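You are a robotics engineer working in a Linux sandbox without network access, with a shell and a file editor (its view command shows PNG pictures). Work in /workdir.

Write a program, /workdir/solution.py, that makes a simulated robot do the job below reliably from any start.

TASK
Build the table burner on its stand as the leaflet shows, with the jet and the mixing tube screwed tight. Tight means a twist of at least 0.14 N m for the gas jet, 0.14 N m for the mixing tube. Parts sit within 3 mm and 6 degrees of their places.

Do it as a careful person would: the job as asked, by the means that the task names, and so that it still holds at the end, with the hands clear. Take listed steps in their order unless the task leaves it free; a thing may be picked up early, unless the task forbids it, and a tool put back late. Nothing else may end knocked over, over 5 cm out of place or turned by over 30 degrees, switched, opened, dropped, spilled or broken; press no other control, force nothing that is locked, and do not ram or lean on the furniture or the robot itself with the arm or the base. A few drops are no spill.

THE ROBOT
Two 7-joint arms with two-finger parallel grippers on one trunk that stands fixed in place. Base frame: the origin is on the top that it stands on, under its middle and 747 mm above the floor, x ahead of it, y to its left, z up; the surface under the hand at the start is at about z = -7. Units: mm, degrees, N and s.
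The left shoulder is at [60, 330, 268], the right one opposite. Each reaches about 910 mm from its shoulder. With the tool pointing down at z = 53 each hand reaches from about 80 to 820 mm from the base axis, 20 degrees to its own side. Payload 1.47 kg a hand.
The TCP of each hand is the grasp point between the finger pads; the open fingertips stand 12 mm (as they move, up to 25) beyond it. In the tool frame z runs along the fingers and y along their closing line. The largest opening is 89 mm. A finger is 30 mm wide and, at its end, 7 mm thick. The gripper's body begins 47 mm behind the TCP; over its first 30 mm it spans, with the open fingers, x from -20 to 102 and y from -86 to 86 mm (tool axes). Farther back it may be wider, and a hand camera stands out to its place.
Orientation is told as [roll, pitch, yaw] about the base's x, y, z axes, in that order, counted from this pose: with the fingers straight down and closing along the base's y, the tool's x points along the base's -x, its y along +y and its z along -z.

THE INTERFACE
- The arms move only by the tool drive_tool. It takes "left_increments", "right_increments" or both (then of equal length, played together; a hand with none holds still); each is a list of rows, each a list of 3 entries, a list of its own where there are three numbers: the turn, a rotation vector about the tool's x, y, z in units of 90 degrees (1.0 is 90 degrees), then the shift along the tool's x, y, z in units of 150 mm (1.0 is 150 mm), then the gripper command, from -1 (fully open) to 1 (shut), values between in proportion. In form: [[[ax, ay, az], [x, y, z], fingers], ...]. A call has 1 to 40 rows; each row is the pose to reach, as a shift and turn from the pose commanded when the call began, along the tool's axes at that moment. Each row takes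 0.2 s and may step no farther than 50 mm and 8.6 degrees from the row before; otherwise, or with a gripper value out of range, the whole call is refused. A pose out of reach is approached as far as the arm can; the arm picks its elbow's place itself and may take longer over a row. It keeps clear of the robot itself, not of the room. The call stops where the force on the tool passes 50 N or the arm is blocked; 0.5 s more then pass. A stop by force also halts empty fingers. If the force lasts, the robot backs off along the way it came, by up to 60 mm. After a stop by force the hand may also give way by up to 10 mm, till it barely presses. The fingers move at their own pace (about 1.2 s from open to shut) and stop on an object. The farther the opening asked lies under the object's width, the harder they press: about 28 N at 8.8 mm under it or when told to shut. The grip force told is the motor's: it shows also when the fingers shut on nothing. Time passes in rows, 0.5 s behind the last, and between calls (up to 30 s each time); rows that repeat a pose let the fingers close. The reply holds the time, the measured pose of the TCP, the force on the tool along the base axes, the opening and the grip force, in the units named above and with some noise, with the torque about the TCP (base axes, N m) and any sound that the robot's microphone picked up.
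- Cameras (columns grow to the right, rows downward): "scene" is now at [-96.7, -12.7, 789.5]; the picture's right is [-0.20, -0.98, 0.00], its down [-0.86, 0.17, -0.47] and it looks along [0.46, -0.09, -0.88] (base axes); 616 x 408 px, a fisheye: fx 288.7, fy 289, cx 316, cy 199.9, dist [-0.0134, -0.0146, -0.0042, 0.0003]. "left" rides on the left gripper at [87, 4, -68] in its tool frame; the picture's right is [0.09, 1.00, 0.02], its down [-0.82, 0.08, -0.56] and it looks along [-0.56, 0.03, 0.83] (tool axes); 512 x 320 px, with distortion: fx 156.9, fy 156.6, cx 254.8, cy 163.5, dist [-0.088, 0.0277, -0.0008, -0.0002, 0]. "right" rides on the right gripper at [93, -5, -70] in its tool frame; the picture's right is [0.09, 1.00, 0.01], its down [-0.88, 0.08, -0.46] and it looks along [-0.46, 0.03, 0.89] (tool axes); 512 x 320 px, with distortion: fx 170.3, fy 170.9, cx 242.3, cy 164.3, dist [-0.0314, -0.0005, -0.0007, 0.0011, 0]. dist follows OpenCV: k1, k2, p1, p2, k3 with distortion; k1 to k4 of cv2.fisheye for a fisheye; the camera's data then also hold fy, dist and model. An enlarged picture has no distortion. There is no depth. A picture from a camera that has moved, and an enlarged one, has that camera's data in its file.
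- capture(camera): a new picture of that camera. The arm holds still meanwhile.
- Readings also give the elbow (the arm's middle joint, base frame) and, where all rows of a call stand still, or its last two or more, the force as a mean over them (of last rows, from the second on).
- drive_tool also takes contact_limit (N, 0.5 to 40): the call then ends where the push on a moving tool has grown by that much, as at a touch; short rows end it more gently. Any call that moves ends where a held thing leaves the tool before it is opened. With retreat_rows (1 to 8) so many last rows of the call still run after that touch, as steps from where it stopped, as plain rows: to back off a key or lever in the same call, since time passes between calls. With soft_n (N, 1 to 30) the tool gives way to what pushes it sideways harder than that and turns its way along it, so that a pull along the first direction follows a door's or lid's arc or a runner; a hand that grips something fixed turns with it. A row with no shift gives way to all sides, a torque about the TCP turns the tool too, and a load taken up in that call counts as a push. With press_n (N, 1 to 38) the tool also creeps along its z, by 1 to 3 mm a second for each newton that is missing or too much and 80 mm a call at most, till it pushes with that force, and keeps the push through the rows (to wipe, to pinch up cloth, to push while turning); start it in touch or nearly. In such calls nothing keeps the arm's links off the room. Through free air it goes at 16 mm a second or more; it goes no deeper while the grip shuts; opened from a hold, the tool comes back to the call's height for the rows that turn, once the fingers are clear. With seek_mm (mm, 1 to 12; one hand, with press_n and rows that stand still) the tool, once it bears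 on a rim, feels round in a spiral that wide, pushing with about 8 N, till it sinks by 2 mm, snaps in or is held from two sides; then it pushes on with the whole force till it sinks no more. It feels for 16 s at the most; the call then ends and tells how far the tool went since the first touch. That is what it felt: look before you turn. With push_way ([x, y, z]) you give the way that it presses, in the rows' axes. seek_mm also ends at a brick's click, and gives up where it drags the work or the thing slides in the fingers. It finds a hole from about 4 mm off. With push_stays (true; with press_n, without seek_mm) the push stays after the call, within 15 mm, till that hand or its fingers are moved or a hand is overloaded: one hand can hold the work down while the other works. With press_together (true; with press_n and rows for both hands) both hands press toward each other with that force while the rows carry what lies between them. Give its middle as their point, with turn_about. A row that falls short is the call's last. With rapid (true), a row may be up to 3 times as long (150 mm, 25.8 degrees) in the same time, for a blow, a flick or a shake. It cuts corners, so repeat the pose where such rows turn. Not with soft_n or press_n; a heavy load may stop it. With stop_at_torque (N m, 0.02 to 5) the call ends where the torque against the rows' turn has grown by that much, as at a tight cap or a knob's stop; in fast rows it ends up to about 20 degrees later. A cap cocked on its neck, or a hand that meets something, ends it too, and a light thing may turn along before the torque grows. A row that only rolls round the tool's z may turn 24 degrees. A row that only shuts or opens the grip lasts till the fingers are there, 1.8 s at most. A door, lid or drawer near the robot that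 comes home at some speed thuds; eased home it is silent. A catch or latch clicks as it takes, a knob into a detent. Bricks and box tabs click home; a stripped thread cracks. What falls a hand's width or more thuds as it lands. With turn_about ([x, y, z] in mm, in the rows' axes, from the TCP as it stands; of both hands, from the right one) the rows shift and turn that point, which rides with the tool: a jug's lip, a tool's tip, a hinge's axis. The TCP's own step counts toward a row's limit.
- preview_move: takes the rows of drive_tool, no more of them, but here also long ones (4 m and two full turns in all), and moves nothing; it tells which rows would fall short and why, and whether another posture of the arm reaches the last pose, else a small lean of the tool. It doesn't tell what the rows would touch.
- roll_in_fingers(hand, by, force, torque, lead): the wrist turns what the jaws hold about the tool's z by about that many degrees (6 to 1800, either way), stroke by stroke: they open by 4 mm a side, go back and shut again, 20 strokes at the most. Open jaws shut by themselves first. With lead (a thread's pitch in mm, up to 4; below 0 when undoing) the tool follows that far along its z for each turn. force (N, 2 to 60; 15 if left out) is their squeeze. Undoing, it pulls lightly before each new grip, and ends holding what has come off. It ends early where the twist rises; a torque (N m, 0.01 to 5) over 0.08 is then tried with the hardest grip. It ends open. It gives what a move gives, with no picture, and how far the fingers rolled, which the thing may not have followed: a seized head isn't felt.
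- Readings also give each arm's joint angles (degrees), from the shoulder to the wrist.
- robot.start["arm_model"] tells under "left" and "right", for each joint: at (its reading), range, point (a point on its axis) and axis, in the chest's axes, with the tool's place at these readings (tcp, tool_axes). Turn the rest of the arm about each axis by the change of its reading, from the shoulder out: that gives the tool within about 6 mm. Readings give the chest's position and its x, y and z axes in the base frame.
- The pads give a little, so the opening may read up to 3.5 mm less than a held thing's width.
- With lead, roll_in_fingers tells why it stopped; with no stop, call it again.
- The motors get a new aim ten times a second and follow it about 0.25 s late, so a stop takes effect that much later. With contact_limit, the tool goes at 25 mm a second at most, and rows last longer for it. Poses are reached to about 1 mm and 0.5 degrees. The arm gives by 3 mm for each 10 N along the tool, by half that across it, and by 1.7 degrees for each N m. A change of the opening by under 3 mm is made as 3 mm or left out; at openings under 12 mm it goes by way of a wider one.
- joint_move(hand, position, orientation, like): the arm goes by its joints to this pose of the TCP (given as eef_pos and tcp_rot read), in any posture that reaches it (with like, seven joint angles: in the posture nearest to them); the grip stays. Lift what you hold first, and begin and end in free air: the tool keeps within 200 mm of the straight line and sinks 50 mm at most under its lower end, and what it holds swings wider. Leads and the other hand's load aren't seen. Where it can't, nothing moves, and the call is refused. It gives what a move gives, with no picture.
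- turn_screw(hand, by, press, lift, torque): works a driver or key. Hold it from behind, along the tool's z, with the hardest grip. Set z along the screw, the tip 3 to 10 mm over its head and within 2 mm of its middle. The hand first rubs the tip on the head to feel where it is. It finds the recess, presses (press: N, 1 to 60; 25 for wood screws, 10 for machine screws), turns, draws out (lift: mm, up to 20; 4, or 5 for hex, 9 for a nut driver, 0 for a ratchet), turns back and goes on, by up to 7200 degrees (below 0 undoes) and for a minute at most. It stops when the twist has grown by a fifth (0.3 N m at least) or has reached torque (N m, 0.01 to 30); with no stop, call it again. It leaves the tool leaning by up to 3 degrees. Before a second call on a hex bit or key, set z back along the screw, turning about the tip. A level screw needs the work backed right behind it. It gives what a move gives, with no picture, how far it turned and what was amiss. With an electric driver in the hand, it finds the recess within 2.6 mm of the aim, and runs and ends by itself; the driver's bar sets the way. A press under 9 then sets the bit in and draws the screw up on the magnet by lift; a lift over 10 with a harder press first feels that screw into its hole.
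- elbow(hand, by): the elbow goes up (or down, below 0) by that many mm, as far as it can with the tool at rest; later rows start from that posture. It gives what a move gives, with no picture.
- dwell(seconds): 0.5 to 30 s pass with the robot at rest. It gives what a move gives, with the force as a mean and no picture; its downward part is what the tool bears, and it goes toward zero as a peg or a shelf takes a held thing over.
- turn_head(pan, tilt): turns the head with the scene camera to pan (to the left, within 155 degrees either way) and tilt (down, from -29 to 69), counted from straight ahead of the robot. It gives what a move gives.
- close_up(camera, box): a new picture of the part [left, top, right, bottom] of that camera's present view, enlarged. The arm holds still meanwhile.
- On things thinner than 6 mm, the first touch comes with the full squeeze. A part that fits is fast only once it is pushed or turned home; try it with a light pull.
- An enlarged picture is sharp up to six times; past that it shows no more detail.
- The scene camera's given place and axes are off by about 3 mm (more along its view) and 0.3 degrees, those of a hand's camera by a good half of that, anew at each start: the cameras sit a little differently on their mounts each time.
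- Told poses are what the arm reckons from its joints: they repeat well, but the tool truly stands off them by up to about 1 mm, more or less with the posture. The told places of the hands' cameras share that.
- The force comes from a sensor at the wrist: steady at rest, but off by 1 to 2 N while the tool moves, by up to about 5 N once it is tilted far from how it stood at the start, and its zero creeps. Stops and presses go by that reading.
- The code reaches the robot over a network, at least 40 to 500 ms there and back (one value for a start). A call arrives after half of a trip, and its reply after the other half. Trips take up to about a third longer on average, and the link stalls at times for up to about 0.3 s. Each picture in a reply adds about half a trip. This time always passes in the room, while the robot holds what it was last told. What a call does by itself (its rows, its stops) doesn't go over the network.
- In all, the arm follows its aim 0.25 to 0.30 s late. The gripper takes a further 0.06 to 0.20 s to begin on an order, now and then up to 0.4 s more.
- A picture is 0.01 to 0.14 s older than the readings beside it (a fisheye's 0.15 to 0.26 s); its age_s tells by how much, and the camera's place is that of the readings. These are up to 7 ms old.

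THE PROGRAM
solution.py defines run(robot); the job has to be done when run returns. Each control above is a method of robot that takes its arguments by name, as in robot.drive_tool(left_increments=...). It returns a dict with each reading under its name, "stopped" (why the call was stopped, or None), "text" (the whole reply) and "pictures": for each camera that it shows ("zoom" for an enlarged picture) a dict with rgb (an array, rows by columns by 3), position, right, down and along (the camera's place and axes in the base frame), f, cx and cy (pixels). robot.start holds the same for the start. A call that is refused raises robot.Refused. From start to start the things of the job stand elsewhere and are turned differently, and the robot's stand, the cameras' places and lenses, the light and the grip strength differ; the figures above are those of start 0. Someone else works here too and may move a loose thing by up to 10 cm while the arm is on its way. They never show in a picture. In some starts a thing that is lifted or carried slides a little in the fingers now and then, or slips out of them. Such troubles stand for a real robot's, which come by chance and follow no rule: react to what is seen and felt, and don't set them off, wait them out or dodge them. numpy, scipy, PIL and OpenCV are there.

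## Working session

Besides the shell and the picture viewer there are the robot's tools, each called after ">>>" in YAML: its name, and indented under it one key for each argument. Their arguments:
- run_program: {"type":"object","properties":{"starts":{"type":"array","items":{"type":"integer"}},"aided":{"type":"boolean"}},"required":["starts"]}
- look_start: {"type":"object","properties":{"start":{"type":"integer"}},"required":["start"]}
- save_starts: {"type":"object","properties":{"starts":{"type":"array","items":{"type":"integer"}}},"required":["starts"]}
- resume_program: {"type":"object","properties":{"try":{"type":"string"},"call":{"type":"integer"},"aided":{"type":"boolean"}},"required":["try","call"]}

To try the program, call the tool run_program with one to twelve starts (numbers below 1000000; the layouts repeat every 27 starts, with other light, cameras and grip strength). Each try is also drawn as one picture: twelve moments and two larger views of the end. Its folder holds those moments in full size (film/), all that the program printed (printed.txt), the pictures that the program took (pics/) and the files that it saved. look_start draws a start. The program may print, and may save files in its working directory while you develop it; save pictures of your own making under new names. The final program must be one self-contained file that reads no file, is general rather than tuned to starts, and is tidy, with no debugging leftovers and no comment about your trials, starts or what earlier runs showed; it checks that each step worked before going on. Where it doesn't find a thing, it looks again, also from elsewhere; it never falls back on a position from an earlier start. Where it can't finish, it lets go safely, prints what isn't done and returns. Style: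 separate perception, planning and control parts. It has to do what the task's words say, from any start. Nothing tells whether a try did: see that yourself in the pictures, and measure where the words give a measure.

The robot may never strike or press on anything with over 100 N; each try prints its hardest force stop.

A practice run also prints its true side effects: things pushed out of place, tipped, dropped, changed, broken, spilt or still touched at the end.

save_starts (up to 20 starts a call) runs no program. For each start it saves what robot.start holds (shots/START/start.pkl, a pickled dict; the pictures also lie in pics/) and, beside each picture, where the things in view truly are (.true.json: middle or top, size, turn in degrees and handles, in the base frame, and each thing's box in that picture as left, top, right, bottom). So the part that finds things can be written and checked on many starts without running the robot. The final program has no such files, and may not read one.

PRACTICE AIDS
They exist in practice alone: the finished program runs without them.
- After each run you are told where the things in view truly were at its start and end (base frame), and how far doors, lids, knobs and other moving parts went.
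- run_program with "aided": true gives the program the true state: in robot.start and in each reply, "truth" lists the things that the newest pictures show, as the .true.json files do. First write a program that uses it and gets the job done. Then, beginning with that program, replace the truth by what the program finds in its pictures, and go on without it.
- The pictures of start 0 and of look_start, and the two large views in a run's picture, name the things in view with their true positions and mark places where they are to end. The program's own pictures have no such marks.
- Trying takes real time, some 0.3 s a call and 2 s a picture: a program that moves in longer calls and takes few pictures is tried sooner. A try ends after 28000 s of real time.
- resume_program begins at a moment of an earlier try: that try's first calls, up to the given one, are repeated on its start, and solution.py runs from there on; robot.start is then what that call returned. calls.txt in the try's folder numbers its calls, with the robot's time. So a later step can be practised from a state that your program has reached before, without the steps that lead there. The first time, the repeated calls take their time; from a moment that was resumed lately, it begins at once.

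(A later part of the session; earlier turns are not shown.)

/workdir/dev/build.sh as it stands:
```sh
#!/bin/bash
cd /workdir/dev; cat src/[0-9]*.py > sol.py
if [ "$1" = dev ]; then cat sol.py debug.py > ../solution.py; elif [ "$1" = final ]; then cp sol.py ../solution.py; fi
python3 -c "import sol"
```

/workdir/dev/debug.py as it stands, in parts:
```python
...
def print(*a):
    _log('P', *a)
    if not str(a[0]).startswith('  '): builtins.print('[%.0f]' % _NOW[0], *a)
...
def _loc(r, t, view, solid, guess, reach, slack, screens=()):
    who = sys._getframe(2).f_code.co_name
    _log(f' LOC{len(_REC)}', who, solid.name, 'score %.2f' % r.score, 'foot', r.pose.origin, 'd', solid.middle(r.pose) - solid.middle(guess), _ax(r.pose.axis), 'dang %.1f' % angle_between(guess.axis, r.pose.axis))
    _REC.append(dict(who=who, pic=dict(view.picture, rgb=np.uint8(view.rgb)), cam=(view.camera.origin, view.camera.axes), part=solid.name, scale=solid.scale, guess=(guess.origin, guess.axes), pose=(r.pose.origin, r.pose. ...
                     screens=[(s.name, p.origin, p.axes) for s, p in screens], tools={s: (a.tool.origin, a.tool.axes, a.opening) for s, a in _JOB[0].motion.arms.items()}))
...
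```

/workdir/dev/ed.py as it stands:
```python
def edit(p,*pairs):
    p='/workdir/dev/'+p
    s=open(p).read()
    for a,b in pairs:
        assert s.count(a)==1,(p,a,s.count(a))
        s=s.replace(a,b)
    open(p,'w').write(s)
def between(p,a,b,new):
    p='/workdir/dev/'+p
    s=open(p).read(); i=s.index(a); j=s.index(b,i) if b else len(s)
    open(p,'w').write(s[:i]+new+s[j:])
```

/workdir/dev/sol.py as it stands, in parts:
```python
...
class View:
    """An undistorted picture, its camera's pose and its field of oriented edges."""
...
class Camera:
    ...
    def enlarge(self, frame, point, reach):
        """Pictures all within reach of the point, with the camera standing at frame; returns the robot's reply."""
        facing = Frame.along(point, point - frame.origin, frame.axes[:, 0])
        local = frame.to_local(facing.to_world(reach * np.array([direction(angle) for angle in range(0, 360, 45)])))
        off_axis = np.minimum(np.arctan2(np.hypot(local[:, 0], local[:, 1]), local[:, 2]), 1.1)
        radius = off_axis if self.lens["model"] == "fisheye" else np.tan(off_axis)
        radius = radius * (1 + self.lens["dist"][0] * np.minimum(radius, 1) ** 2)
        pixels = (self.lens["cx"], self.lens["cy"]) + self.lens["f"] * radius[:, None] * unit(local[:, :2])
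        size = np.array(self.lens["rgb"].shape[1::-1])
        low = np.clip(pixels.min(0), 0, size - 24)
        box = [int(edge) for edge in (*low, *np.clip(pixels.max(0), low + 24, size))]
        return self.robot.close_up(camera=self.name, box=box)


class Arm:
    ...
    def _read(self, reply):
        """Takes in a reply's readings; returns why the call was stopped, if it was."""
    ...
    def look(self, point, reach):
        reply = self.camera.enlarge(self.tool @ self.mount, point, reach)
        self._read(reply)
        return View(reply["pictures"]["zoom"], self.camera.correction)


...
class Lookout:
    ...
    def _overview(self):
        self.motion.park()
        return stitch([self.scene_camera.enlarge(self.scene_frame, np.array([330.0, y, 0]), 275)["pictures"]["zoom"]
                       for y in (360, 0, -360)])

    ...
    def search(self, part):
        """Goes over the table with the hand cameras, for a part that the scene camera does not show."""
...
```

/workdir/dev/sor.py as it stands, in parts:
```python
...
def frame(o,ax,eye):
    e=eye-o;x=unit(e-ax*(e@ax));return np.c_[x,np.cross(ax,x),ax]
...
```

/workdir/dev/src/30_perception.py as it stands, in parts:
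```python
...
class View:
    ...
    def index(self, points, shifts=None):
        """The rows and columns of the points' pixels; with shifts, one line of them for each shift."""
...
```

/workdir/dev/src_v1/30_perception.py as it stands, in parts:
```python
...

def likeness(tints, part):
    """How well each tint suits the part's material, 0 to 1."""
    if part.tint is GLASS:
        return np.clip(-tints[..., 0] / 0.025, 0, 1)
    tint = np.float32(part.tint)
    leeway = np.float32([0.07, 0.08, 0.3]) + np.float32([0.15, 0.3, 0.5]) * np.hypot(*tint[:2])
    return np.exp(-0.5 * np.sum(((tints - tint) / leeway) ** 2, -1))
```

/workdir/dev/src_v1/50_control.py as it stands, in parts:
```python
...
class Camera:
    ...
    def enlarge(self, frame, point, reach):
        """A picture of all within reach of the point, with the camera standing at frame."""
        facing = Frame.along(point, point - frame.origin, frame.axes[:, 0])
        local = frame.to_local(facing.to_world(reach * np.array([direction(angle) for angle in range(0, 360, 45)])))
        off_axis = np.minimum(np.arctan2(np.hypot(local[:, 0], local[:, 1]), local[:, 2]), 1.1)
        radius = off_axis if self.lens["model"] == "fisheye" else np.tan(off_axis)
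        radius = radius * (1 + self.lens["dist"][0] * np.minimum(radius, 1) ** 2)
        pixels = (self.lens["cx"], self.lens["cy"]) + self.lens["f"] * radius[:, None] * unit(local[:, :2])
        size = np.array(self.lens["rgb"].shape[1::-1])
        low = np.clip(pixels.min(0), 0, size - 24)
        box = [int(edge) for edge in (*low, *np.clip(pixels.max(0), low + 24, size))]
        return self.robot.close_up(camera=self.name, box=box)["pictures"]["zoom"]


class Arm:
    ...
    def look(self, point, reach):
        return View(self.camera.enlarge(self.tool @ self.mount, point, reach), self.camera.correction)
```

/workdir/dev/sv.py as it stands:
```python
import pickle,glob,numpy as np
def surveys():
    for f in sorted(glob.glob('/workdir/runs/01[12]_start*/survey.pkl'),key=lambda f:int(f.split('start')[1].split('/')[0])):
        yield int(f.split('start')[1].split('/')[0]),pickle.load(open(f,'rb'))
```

```bash
cd /workdir/dev && python3 - <<'EOF'
s=open('src_v1/30_perception.py').read()
tail=s[s.index('def likeness'):]
open('src/30_perception.py','a').write(tail)
print(tail[-200:])
EOF
./build.sh dev; export OMP_NUM_THREADS=1 OPENBLAS_NUM_THREADS=1; (python3 t5.py 0 > o0.txt 2>&1 & python3 t5.py 1 > o1.txt 2>&1; wait); cat o0.txt o1.txt | sort -n
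```

```text
    tint = np.float32(part.tint)
    leeway = np.float32([0.07, 0.08, 0.3]) + np.float32([0.15, 0.3, 0.5]) * np.hypot(*tint[:2])
    return np.exp(-0.5 * np.sum(((tints - tint) / leeway) ** 2, -1))



0 ng tube r cost 8.7 fit 0 w 17 slant 43 tilt 55 camup 0.8 route X sd 1.1 0 t 1.6
0 r2.2/2.1 sh3.7 r1.3/2.3 r1.5/1.1 l5.4/2.2 l2.9/1.7 r1.1/1.2
1 gallery l cost 4.8 fit 0 w 60 slant 33 tilt 12 camup 0.2 route 1 sd 1.1 0 t 1.0
1 ng tube l cost 6.6 fit 0 w 17 slant 78 tilt 24 camup -0.4 route 1 sd 2.1 0 t 2.6
1 r1.8/2.3 sh3.7 r1.5/2.3 r1.9/2.2 r5.1/1.7 r1.1/1.2
3  mantle r cost 7.5 fit 1 w 30 slant 12 tilt 12 camup -0.2 route 1 sd 1.7 0 t 1.1
3 ng tube l cost 8.0 fit 0 w 16 slant 78 tilt 24 camup -0.4 route 1 sd 2.7 0 t 9.5
3 r3.6/2.2 sh3.8 r1.3/2.3 l1.7/1.3 r3.4/2.2 r1.1/1.2
4 ng tube l cost 6.0 fit 0 w 16 slant 44 tilt 35 camup 0.6 route 1 sd 1.2 0 t 3.0
5  mantle l cost 7.5 fit 1 w 31 slant 12 tilt 12 camup 0.2 route 2 sd 1.8 0 t 1.2
5 ng tube l cost 8.9 fit 0 w 23 slant 31 tilt 55 camup 0.8 route 2 sd 1.2 0 t 3.8
6 chimney r cost 5.9 fit 0 w 50 slant 66 tilt 24 camup 0.4 route 1 sd 1.5 0 t 1.8
6 ng tube l cost 9.6 fit 0 w 30 slant 85 tilt 24 camup -0.4 route 1 sd 4.9 98 t 8.9
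7 ng tube r cost 10.0 fit 0 w 23 slant 98 tilt 0 camup -0.0 route 2 sd 5.0 98 t 3.8
7 shutter l cost 6.4 fit 1 w 30 slant 25 tilt 25 camup -0.4 route 1 sd 2.5 0 t 1.2
8 ng tube l cost 9.7 fit 0 w 15 slant 98 tilt 0 camup 0.0 route 1 sd 5.4 98 t 5.0
9 ng tube r cost 9.7 fit 0 w 22 slant 113 tilt 12 camup -0.2 route 2 sd 5.5 98 t 7.8
10 chimney l cost 6.4 fit 0 w 52 slant 45 tilt 45 camup 0.7 route 2 sd 1.0 0 t 1.3
10 ng tube r cost 7.5 fit 0 w 23 slant 43 tilt 55 camup 0.8 route 2 sd 1.8 0 t 4.1
11 ng tube r cost 7.7 fit 0 w 23 slant 35 tilt 55 camup 0.8 route 2 sd 1.2 0 t 5.2
13 er head l cost 9.8 fit 0 w 21 slant 90 tilt 0 camup 0.0 route 2 sd 4.8 90 t 1.9
13 gallery l cost 6.4 fit 0 w 55 slant 33 tilt 15 camup 0.2 route 1 sd 1.4 0 t 1.8
13 ng tube l cost 11.2 fit 0 w 21 slant 98 tilt 15 camup 0.0 route 1 sd 5.0 98 t 2.9
42 gallery r cost 6.0 fit 0 w 57 slant 57 tilt 12 camup 0.2 route 2 sd 1.8 0 t 0.9
42 ng tube l cost 10.0 fit 0 w 30 slant 110 tilt 12 camup -0.2 route 1 sd 4.9 98 t 5.1
43 chimney l cost 5.9 fit 0 w 47 slant 78 tilt 12 camup -0.2 route 2 sd 2.2 0 t 2.3
43 ng tube r cost 9.9 fit 0 w 21 slant 32 tilt 55 camup 0.8 route 2 sd 1.5 0 t 5.3
45 ng tube l cost 9.8 fit 0 w 23 slant 110 tilt 12 camup -0.2 route 1 sd 5.9 98 t 5.3
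46 chimney r cost 7.7 fit 0 w 46 slant 78 tilt 19 camup -0.2 route 1 sd 2.0 0 t 1.4
46 ng tube l cost 9.6 fit 0 w 15 slant 98 tilt 0 camup -0.0 route 1 sd 5.2 98 t 9.5
47 ng tube l cost 10.8 fit 0 w 22 slant 98 tilt 15 camup 0.0 route 1 sd 4.8 98 t 4.5
49 ng tube r cost 10.9 fit 0 w 24 slant 110 tilt 12 camup 0.2 route 2 sd 6.2 98 t 6.9
50 ng tube l cost 6.8 fit 0 w 17 slant 85 tilt 24 camup -0.4 route 1 sd 2.3 0 t 1.7
51 ng tube l cost 9.2 fit 0 w 16 slant 86 tilt 19 camup -0.2 route 2 sd 2.6 0 t 6.7
52 ng tube l cost 11.2 fit 0 w 21 slant 98 tilt 15 camup -0.0 route 1 sd 5.4 98 t 4.2
53 ng tube r cost 9.3 fit 0 w 16 slant 98 tilt 0 camup 0.0 route 2 sd 4.8 98 t 8.3
```

>>> run_program:
  starts: [0,2]
  aided: true

```text
start 0: the program ran to its end; ended at 35 s after 10 calls; force stops 0; side effects: none; picture: runs/016_start0/film.png
truly, at the start (base frame, mm): burner stand middle [297.0, 18.0, 21.0], turned 103.0 degrees; air shutter middle [322.0, 223.0, 14.0], turned -93.0 degrees; pierced gallery middle [430.0, 190.0, 12.0], turned -142.0 degrees; clay burner head middle [285.0, -149.0, 18.0], turned -117.0 degrees; tall mantle middle [212.0, -274.0, 31.0], turned -31.0 degrees; glass chimney middle [344.0, -182.0, 62.0], turned -96.0 degrees; gas jet middle [324.0, 278.0, 15.0], turned 174.0 degrees; mixing tube middle [168.0, 278.0, 6.0], turned 32.0 degrees; table burner parts board middle [360.0, 313.0, 5.0], turned -120.0 degrees; table burner leaflet middle [577.0, -22.0, 136.0], turned -95.0 degrees; table burner parts board middle [263.0, -242.0, 3.0], turned -91.0 degrees
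truly, at the end (base frame, mm): burner stand middle [297.0, 18.0, 21.0], turned 103.0 degrees; air shutter middle [322.0, 223.0, 14.0], turned -93.0 degrees; pierced gallery middle [430.0, 190.0, 12.0], turned -142.0 degrees; clay burner head middle [285.0, -149.0, 18.0], turned -117.0 degrees; tall mantle middle [212.0, -274.0, 31.0], turned -31.0 degrees; glass chimney middle [344.0, -182.0, 62.0], turned -96.0 degrees; gas jet middle [324.0, 278.0, 15.0], turned 174.0 degrees; mixing tube middle [168.0, 278.0, 6.0], turned 32.0 degrees; table burner parts board middle [263.0, -242.0, 3.0], turned -91.0 degrees; table burner leaflet middle [577.0, -22.0, 136.0], turned -95.0 degrees; table burner parts board middle [360.0, 313.0, 5.0], turned -120.0 degrees
in run
    self.lookout.get_bearings()
    ~~~~~~~~~~~~~~~~~~~~~~~~~^^
  File "solution.py", line 1350, in get_bearings
    middle = self._calibrate_hands()
  File "solution.py", line 1366, in _calibrate_hands
    view = arm.look(middle, solid.radius + 12)
  File "solution.py", line 1238, in look
    self._read(reply)
    ~~~~~~~~~~^^^^^^^
  File "solution.py", line 1168, in _read
    turn = Rotation.from_euler("xyz", reading("tcp_rot"), degrees=True).as_matrix()
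                                      ~~~~~~~^^^^^^^^^^^
  File "solution.py", line 1166, in reading
    return np.array(reply[f"{self.side}_{name}"], float)
                    ~~~~~^^^^^^^^^^^^^^^^^^^^^^^
KeyError: 'left_tcp_rot'

real 51 s, cpu 23 s, sim 34 s

start 2: the program ran to its end; ended at 25 s after 10 calls; force stops 0; side effects: none; picture: runs/016_start2/film.png
truly, at the start (base frame, mm): burner stand middle [277.0, -6.0, 19.0], turned -58.0 degrees; air shutter middle [232.0, 170.0, 13.0], turned -32.0 degrees; pierced gallery middle [273.0, 276.0, 21.0], turned -148.0 degrees; clay burner head middle [368.0, -276.0, 16.0], turned -160.0 degrees; tall mantle middle [272.0, -250.0, 29.0], turned -13.0 degrees; glass chimney middle [398.0, -353.0, 59.0], turned 43.0 degrees; gas jet middle [315.0, 190.0, 13.0], turned 34.0 degrees; mixing tube middle [370.0, 314.0, 15.0], turned -79.0 degrees; table burner leaflet middle [566.0, -83.0, 132.0], turned -93.0 degrees; table burner parts board middle [281.0, 262.0, 3.0], turned -89.0 degrees; table burner parts board middle [312.0, -330.0, 1.0], turned -78.0 degrees
truly, at the end (base frame, mm): burner stand middle [277.0, -6.0, 19.0], turned -58.0 degrees; air shutter middle [232.0, 170.0, 13.0], turned -32.0 degrees; pierced gallery middle [273.0, 276.0, 21.0], turned -148.0 degrees; clay burner head middle [368.0, -276.0, 16.0], turned -160.0 degrees; tall mantle middle [272.0, -250.0, 29.0], turned -13.0 degrees; glass chimney middle [398.0, -353.0, 59.0], turned 43.0 degrees; gas jet middle [315.0, 190.0, 13.0], turned 34.0 degrees; mixing tube middle [370.0, 314.0, 15.0], turned -79.0 degrees; table burner parts board middle [281.0, 262.0, 3.0], turned -89.0 degrees; table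 burner leaflet middle [566.0, -83.0, 132.0], turned -93.0 degrees; table burner parts board middle [312.0, -330.0, 1.0], turned -78.0 degrees
in run
    self.lookout.get_bearings()
    ~~~~~~~~~~~~~~~~~~~~~~~~~^^
  File "solution.py", line 1350, in get_bearings
    middle = self._calibrate_hands()
  File "solution.py", line 1366, in _calibrate_hands
    view = arm.look(middle, solid.radius + 12)
  File "solution.py", line 1238, in look
    self._read(reply)
    ~~~~~~~~~~^^^^^^^
  File "solution.py", line 1168, in _read
    turn = Rotation.from_euler("xyz", reading("tcp_rot"), degrees=True).as_matrix()
                                      ~~~~~~~^^^^^^^^^^^
  File "solution.py", line 1166, in reading
    return np.array(reply[f"{self.side}_{name}"], float)
                    ~~~~~^^^^^^^^^^^^^^^^^^^^^^^
KeyError: 'left_tcp_rot'

real 34 s, cpu 14 s, sim 24 s
```

```bash
cd /workdir/dev && python3 - <<'EOF'
from ed import edit
edit('src/50_control.py',
('''        """Pictures all within reach of the point, with the camera standing at frame; returns the robot's reply."""''','''        """A picture of all within reach of the point, with the camera standing at frame."""'''),
('box=box)','box=box)["pictures"]["zoom"]'),
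('''        reply = self.camera.enlarge(self.tool @ self.mount, point, reach)
        self._read(reply)
        return View(reply["pictures"]["zoom"], self.camera.correction)
''','''        return View(self.camera.enlarge(self.tool @ self.mount, point, reach), self.camera.correction)
'''))
edit('src/60_job.py',(', 275)["pictures"]["zoom"]',', 275)'))
EOF
./build.sh dev; python3 -m pyflakes sol.py 2>&1 | head
```

```text
python3.13: No module named pyflakes
```

>>> run_program:
  starts: [0,2]
  aided: true

```text
start 0: the program ran to its end; ended at 641 s after 281 calls; force stops 0; side effects: none; picture: runs/017_start0/film.png
truly, at the start (base frame, mm): burner stand middle [297.0, 18.0, 21.0], turned 103.0 degrees; air shutter middle [322.0, 223.0, 14.0], turned -93.0 degrees; pierced gallery middle [430.0, 190.0, 12.0], turned -142.0 degrees; clay burner head middle [285.0, -149.0, 18.0], turned -117.0 degrees; tall mantle middle [212.0, -274.0, 31.0], turned -31.0 degrees; glass chimney middle [344.0, -182.0, 62.0], turned -96.0 degrees; gas jet middle [324.0, 278.0, 15.0], turned 174.0 degrees; mixing tube middle [168.0, 278.0, 6.0], turned 32.0 degrees; table burner parts board middle [360.0, 313.0, 5.0], turned -120.0 degrees; table burner leaflet middle [577.0, -22.0, 136.0], turned -95.0 degrees; table burner parts board middle [263.0, -242.0, 3.0], turned -91.0 degrees
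truly, at the end (base frame, mm): burner stand middle [297.0, 18.0, 21.0], turned 103.0 degrees; air shutter middle [298.0, 18.0, 76.0], turned -95.0 degrees; pierced gallery middle [297.0, 18.0, 123.0], turned -172.0 degrees; clay burner head middle [297.0, 17.0, 146.0], turned -77.0 degrees; tall mantle middle [297.0, 17.0, 178.0], turned 29.0 degrees; glass chimney middle [297.0, 17.0, 182.0], turned -56.0 degrees; gas jet middle [297.0, 18.0, 51.0], turned -146.0 degrees; mixing tube middle [297.0, 18.0, 88.0], turned 175.0 degrees; table burner parts board middle [360.0, 313.0, 5.0], turned -120.0 degrees; table burner parts board middle [263.0, -242.0, 3.0], turned -91.0 degrees
[641] The burner is built.
real 746 s, cpu 62 s, sim 641 s

start 2: the program ran to its end; ended at 608 s after 282 calls; force stops 0; side effects: none; picture: runs/017_start2/film.png
truly, at the start (base frame, mm): burner stand middle [277.0, -6.0, 19.0], turned -58.0 degrees; air shutter middle [232.0, 170.0, 13.0], turned -32.0 degrees; pierced gallery middle [273.0, 276.0, 21.0], turned -148.0 degrees; clay burner head middle [368.0, -276.0, 16.0], turned -160.0 degrees; tall mantle middle [272.0, -250.0, 29.0], turned -13.0 degrees; glass chimney middle [398.0, -353.0, 59.0], turned 43.0 degrees; gas jet middle [315.0, 190.0, 13.0], turned 34.0 degrees; mixing tube middle [370.0, 314.0, 15.0], turned -79.0 degrees; table burner leaflet middle [566.0, -83.0, 132.0], turned -93.0 degrees; table burner parts board middle [281.0, 262.0, 3.0], turned -89.0 degrees; table burner parts board middle [312.0, -330.0, 1.0], turned -78.0 degrees
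truly, at the end (base frame, mm): burner stand middle [277.0, -6.0, 19.0], turned -58.0 degrees; air shutter middle [277.0, -5.0, 73.0], turned -108.0 degrees; pierced gallery middle [277.0, -6.0, 119.0], turned -169.0 degrees; clay burner head middle [276.0, -6.0, 141.0], turned -132.0 degrees; tall mantle middle [276.0, -6.0, 172.0], turned -6.0 degrees; glass chimney middle [276.0, -5.0, 176.0], turned 124.0 degrees; gas jet middle [277.0, -6.0, 49.0], turned 69.0 degrees; mixing tube middle [277.0, -6.0, 84.0], turned 71.0 degrees; table burner parts board middle [312.0, -330.0, 1.0], turned -78.0 degrees; table burner parts board middle [281.0, 262.0, 3.0], turned -89.0 degrees
[608] The burner is built.
real 742 s, cpu 70 s, sim 608 s
```

View /workdir/runs/017_start0/film.png

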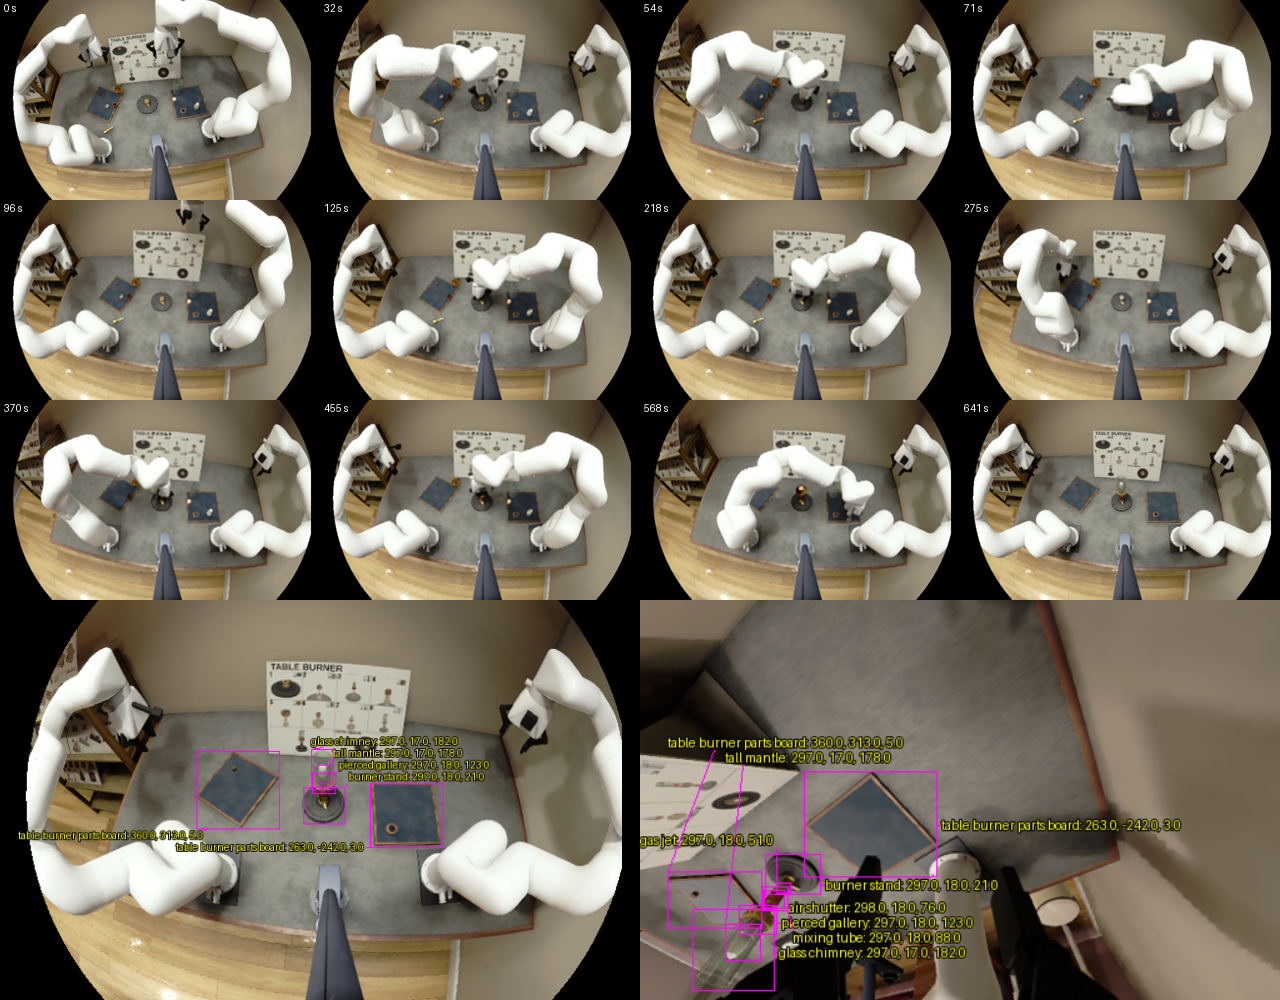

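```bash
cd /workdir/dev && cat > st.py <<'EOF'
"""st.py GLOB : statistics of the logs"""
import sys,glob,re,numpy as np,collections
S=collections.defaultdict(list)
def arr(s): return np.array(s.replace(',',' ').split(),float)
for d in sorted(sum((glob.glob('/workdir/runs/'+g+'*') for g in sys.argv[1:]),[])):
    try: L=open(d+'/log.txt').read().split('\n')
    except: continue
    n=d.split('/')[-1].replace('_start','/')
    for l in L:
        m=re.search(r'LOC(\d+) (\S+) (.*) score (\S+) foot \[(.*?)\] d \[(.*?)\] az \S+ tilt (\S+) dang (\S+)',l)
        if m: S[m[2],m[3].split()[-1]].append((float(m[4]),f'{n}:{m[1]}',arr(m[6]),float(m[7]),float(m[8])))
        m=re.search(r'dq (\d+)',l)
        if m and int(m[1])>25: print(n,l[:170])
        if ' CAL' in l and float(l.split()[-1])>.5 or 'sound' in l or 'PREVIEW' in l: print(n,l[:9],l[-150:])
for k in sorted(S):
    v=sorted(S[k],key=lambda x:x[0]);D=np.array([x[2] for x in v])
    print('%-16s %-8s n%3d'%(k[0][:16],k[1],len(v)),'score %.2f(%s) %.2f med %.2f'%(v[0][0],v[0][1],v[min(1,len(v)-1)][0],np.median([x[0] for x in v])),'dxy max %.1f'%np.hypot(D[:,0],D[:,1]).max(),'dz %.1f %.1f %.1f'%tuple(np.percentile(D[:,2],[0,50,100])),'dang %.1f'%max(x[4] for x in v))
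EOF
python3 st.py 017; grep -h "CAL\|roll_" ../runs/017*/log.txt | cut -c1-220
```

```text
017/0 [  80]  C [  80]  CAL [297.39  18.3   20.75] scale 1.0680 [-0.96  1.77  1.38] [-0.64 -1.34  0.11] miss 0.66
_calibrate_hands stand    n 20 score 0.56(017/2:6) 0.59 med 0.72 dxy max 9.4 dz -6.2 1.9 5.9 dang 0.4
inspect          chimney  n  5 score 0.59(017/0:61) 0.60 med 0.60 dxy max 2.2 dz -1.1 -0.0 3.4 dang 0.6
inspect          gallery  n  5 score 0.70(017/2:40) 0.71 med 0.74 dxy max 0.7 dz -3.9 0.1 1.2 dang 0.6
inspect          head     n  5 score 0.81(017/0:48) 0.81 med 0.81 dxy max 2.1 dz -1.5 0.0 1.9 dang 0.5
inspect          jet      n  4 score 0.83(017/0:10) 0.85 med 0.85 dxy max 1.2 dz -0.2 -0.1 0.2 dang 0.3
inspect          mantle   n  4 score 0.71(017/2:57) 0.80 med 0.82 dxy max 1.2 dz -0.1 0.5 2.1 dang 0.9
inspect          shutter  n  4 score 0.72(017/2:32) 0.76 med 0.78 dxy max 1.0 dz -1.0 0.6 1.1 dang 1.1
inspect          tube     n 10 score 0.74(017/0:20) 0.75 med 0.78 dxy max 11.3 dz -5.3 -0.1 9.8 dang 5.5
inspect_grip     chimney  n  4 score 0.53(017/0:64) 0.53 med 0.55 dxy max 0.7 dz -0.9 0.1 0.6 dang 0.4
inspect_grip     gallery  n  4 score 0.66(017/2:43) 0.68 med 0.76 dxy max 0.4 dz -0.3 -0.2 0.4 dang 0.5
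inspect_grip     head     n  4 score 0.64(017/2:51) 0.69 med 0.69 dxy max 1.2 dz -1.8 -0.7 0.5 dang 1.1
inspect_grip     jet      n  4 score 0.75(017/2:14) 0.76 med 0.80 dxy max 0.9 dz -0.8 -0.1 0.0 dang 1.0
inspect_grip     mantle   n  4 score 0.60(017/2:58) 0.60 med 0.62 dxy max 2.3 dz -1.6 -0.8 0.1 dang 4.7
inspect_grip     shutter  n  6 score 0.68(017/2:34) 0.69 med 0.70 dxy max 0.6 dz -0.8 0.1 0.9 dang 0.6
inspect_grip     tube     n  6 score 0.58(017/2:25) 0.61 med 0.65 dxy max 1.1 dz -0.7 -0.3 0.1 dang 0.8
inspect_mouth    gallery  n  8 score 0.64(017/2:54) 0.65 med 0.74 dxy max 1.1 dz -0.7 -0.4 0.2 dang 0.5
inspect_mouth    head     n  4 score 0.63(017/2:61) 0.72 med 0.74 dxy max 0.8 dz -1.0 0.0 0.1 dang 0.6
inspect_mouth    jet      n  4 score 0.86(017/0:26) 0.86 med 0.87 dxy max 0.3 dz 0.1 0.1 0.2 dang 0.4
inspect_mouth    stand    n  4 score 0.50(017/2:15) 0.52 med 0.61 dxy max 0.4 dz -0.1 0.1 0.3 dang 0.4
inspect_mouth    tube     n  8 score 0.73(017/2:38) 0.74 med 0.78 dxy max 0.6 dz -0.0 0.0 0.8 dang 0.4
inspect_seat     chimney  n  2 score 0.65(017/0:68) 0.69 med 0.67 dxy max 0.4 dz -0.9 -0.9 -0.9 dang 0.2
inspect_seat     gallery  n  2 score 0.78(017/2:47) 0.88 med 0.83 dxy max 0.3 dz -0.8 -0.5 -0.3 dang 0.4
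inspect_seat     head     n  2 score 0.81(017/0:53) 0.84 med 0.82 dxy max 1.1 dz 0.4 0.7 1.0 dang 0.5
inspect_seat     jet      n  6 score 0.79(017/2:18) 0.84 med 0.84 dxy max 0.5 dz 0.9 3.9 4.6 dang 0.7
inspect_seat     mantle   n  2 score 0.69(017/0:60) 0.72 med 0.70 dxy max 1.3 dz -0.6 -0.2 0.2 dang 1.0
inspect_seat     shutter  n  2 score 0.84(017/2:39) 0.89 med 0.86 dxy max 1.0 dz 1.2 1.3 1.5 dang 0.4
inspect_seat     tube     n  6 score 0.79(017/0:30) 0.83 med 0.83 dxy max 0.5 dz -0.0 3.5 3.9 dang 0.4
[  80]  CAL [297.39  18.3   20.75] scale 1.0680 [-0.96  1.77  1.38] [-0.64 -1.34  0.11] miss 0.66
[ 191]   . roll_ r {'by': 720, 'torque': 0.2, 'lead': 1.5} [296.5, 18.7, 69.9] [0.1, -1.2, -130.2] F [-0.2, 0.3, 0.0] w 41.0 0.0  fingers rolled: 720.0 | strokes: 6
[ 218]   . roll_ r {'by': 540, 'torque': 0.2, 'lead': 1.5} [296.7, 19.1, 68.7] [1.0, -0.8, 170.1] F [-0.2, 0.4, -0.1] w 41.0 0.0  fingers rolled: 278.0 | strokes: 4 | stopped: the twist at the wrist rose to the torque as
[ 370]   . roll_ l {'by': 720, 'torque': 0.2, 'lead': 1.5} [297.5, 18.6, 81.3] [0.1, -0.3, -20.0] F [0.4, 0.1, 0.3] w 47.5 0.0  fingers rolled: 720.0 | strokes: 5
[ 406]   . roll_ l {'by': 540, 'torque': 0.2, 'lead': 1.5} [297.7, 18.6, 79.7] [-0.2, 0.2, 100.8] F [0.5, 0.3, 0.3] w 47.5 0.0  fingers rolled: 283.0 | strokes: 4 | stopped: the twist at the wrist rose to the torque aske
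[  64]  CAL [276.81  -5.7   18.68] scale 1.0349 [ 1.55  0.06 -3.74] [-1.52 -0.16  1.16] miss 0.38
[ 168]   . roll_ r {'by': 720, 'torque': 0.2, 'lead': 1.5} [277.1, -6.3, 67.3] [-0.5, -0.3, 139.7] F [-0.1, -0.1, 0.2] w 40.8 0.1  fingers rolled: 720.0 | strokes: 5
[ 204]   . roll_ r {'by': 540, 'torque': 0.2, 'lead': 1.5} [277.2, -5.8, 65.3] [-0.3, 0.5, -127.1] F [0.0, -0.4, 0.1] w 40.8 0.1  fingers rolled: 308.0 | strokes: 4 | stopped: the twist at the wrist rose to the torque as
[ 355]   . roll_ l {'by': 720, 'torque': 0.2, 'lead': 1.5} [276.8, -5.8, 79.0] [-0.7, 0.0, 0.3] F [0.0, 0.2, -0.1] w 45.6 0.0  fingers rolled: 720.0 | strokes: 5
[ 390]   . roll_ l {'by': 540, 'torque': 0.2, 'lead': 1.5} [276.7, -5.9, 77.0] [0.2, 0.9, 146.8] F [-0.1, 0.2, -0.2] w 45.6 0.1  fingers rolled: 262.0 | strokes: 4 | stopped: the twist at the wrist rose to the torque ask
```

```bash
cd /workdir; ls; ls dev dev/src; wc -l dev/src/* solution.py; cat dev/build.sh
```

```text
dev
pics
runs
shots
show.py
show2.py
solution.py
start0
dev:
base.py
build.sh
dbg.py
debug.py
ed.py
fitprof.py
gt.pkl
kin.py
mont.py
o0.txt
o1.txt
prof0.py
rv.py
sol.py
sor.py
src
src_v1
st.py
sv.py
t1.py
t2.py
t3.py
t4.py
t5.py
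util.py

dev/src:
10_head.py
20_catalog.py
30_perception.py
35_survey.py
40_planning.py
50_control.py
60_job.py
   105 dev/src/10_head.py
    58 dev/src/20_catalog.py
   350 dev/src/30_perception.py
   174 dev/src/35_survey.py
   435 dev/src/40_planning.py
   183 dev/src/50_control.py
   398 dev/src/60_job.py
  1776 solution.py
  3479 total
#!/bin/bash
cd /workdir/dev; cat src/[0-9]*.py > sol.py
if [ "$1" = dev ]; then cat sol.py debug.py > ../solution.py; elif [ "$1" = final ]; then cp sol.py ../solution.py; fi
python3 -c "import sol"
```

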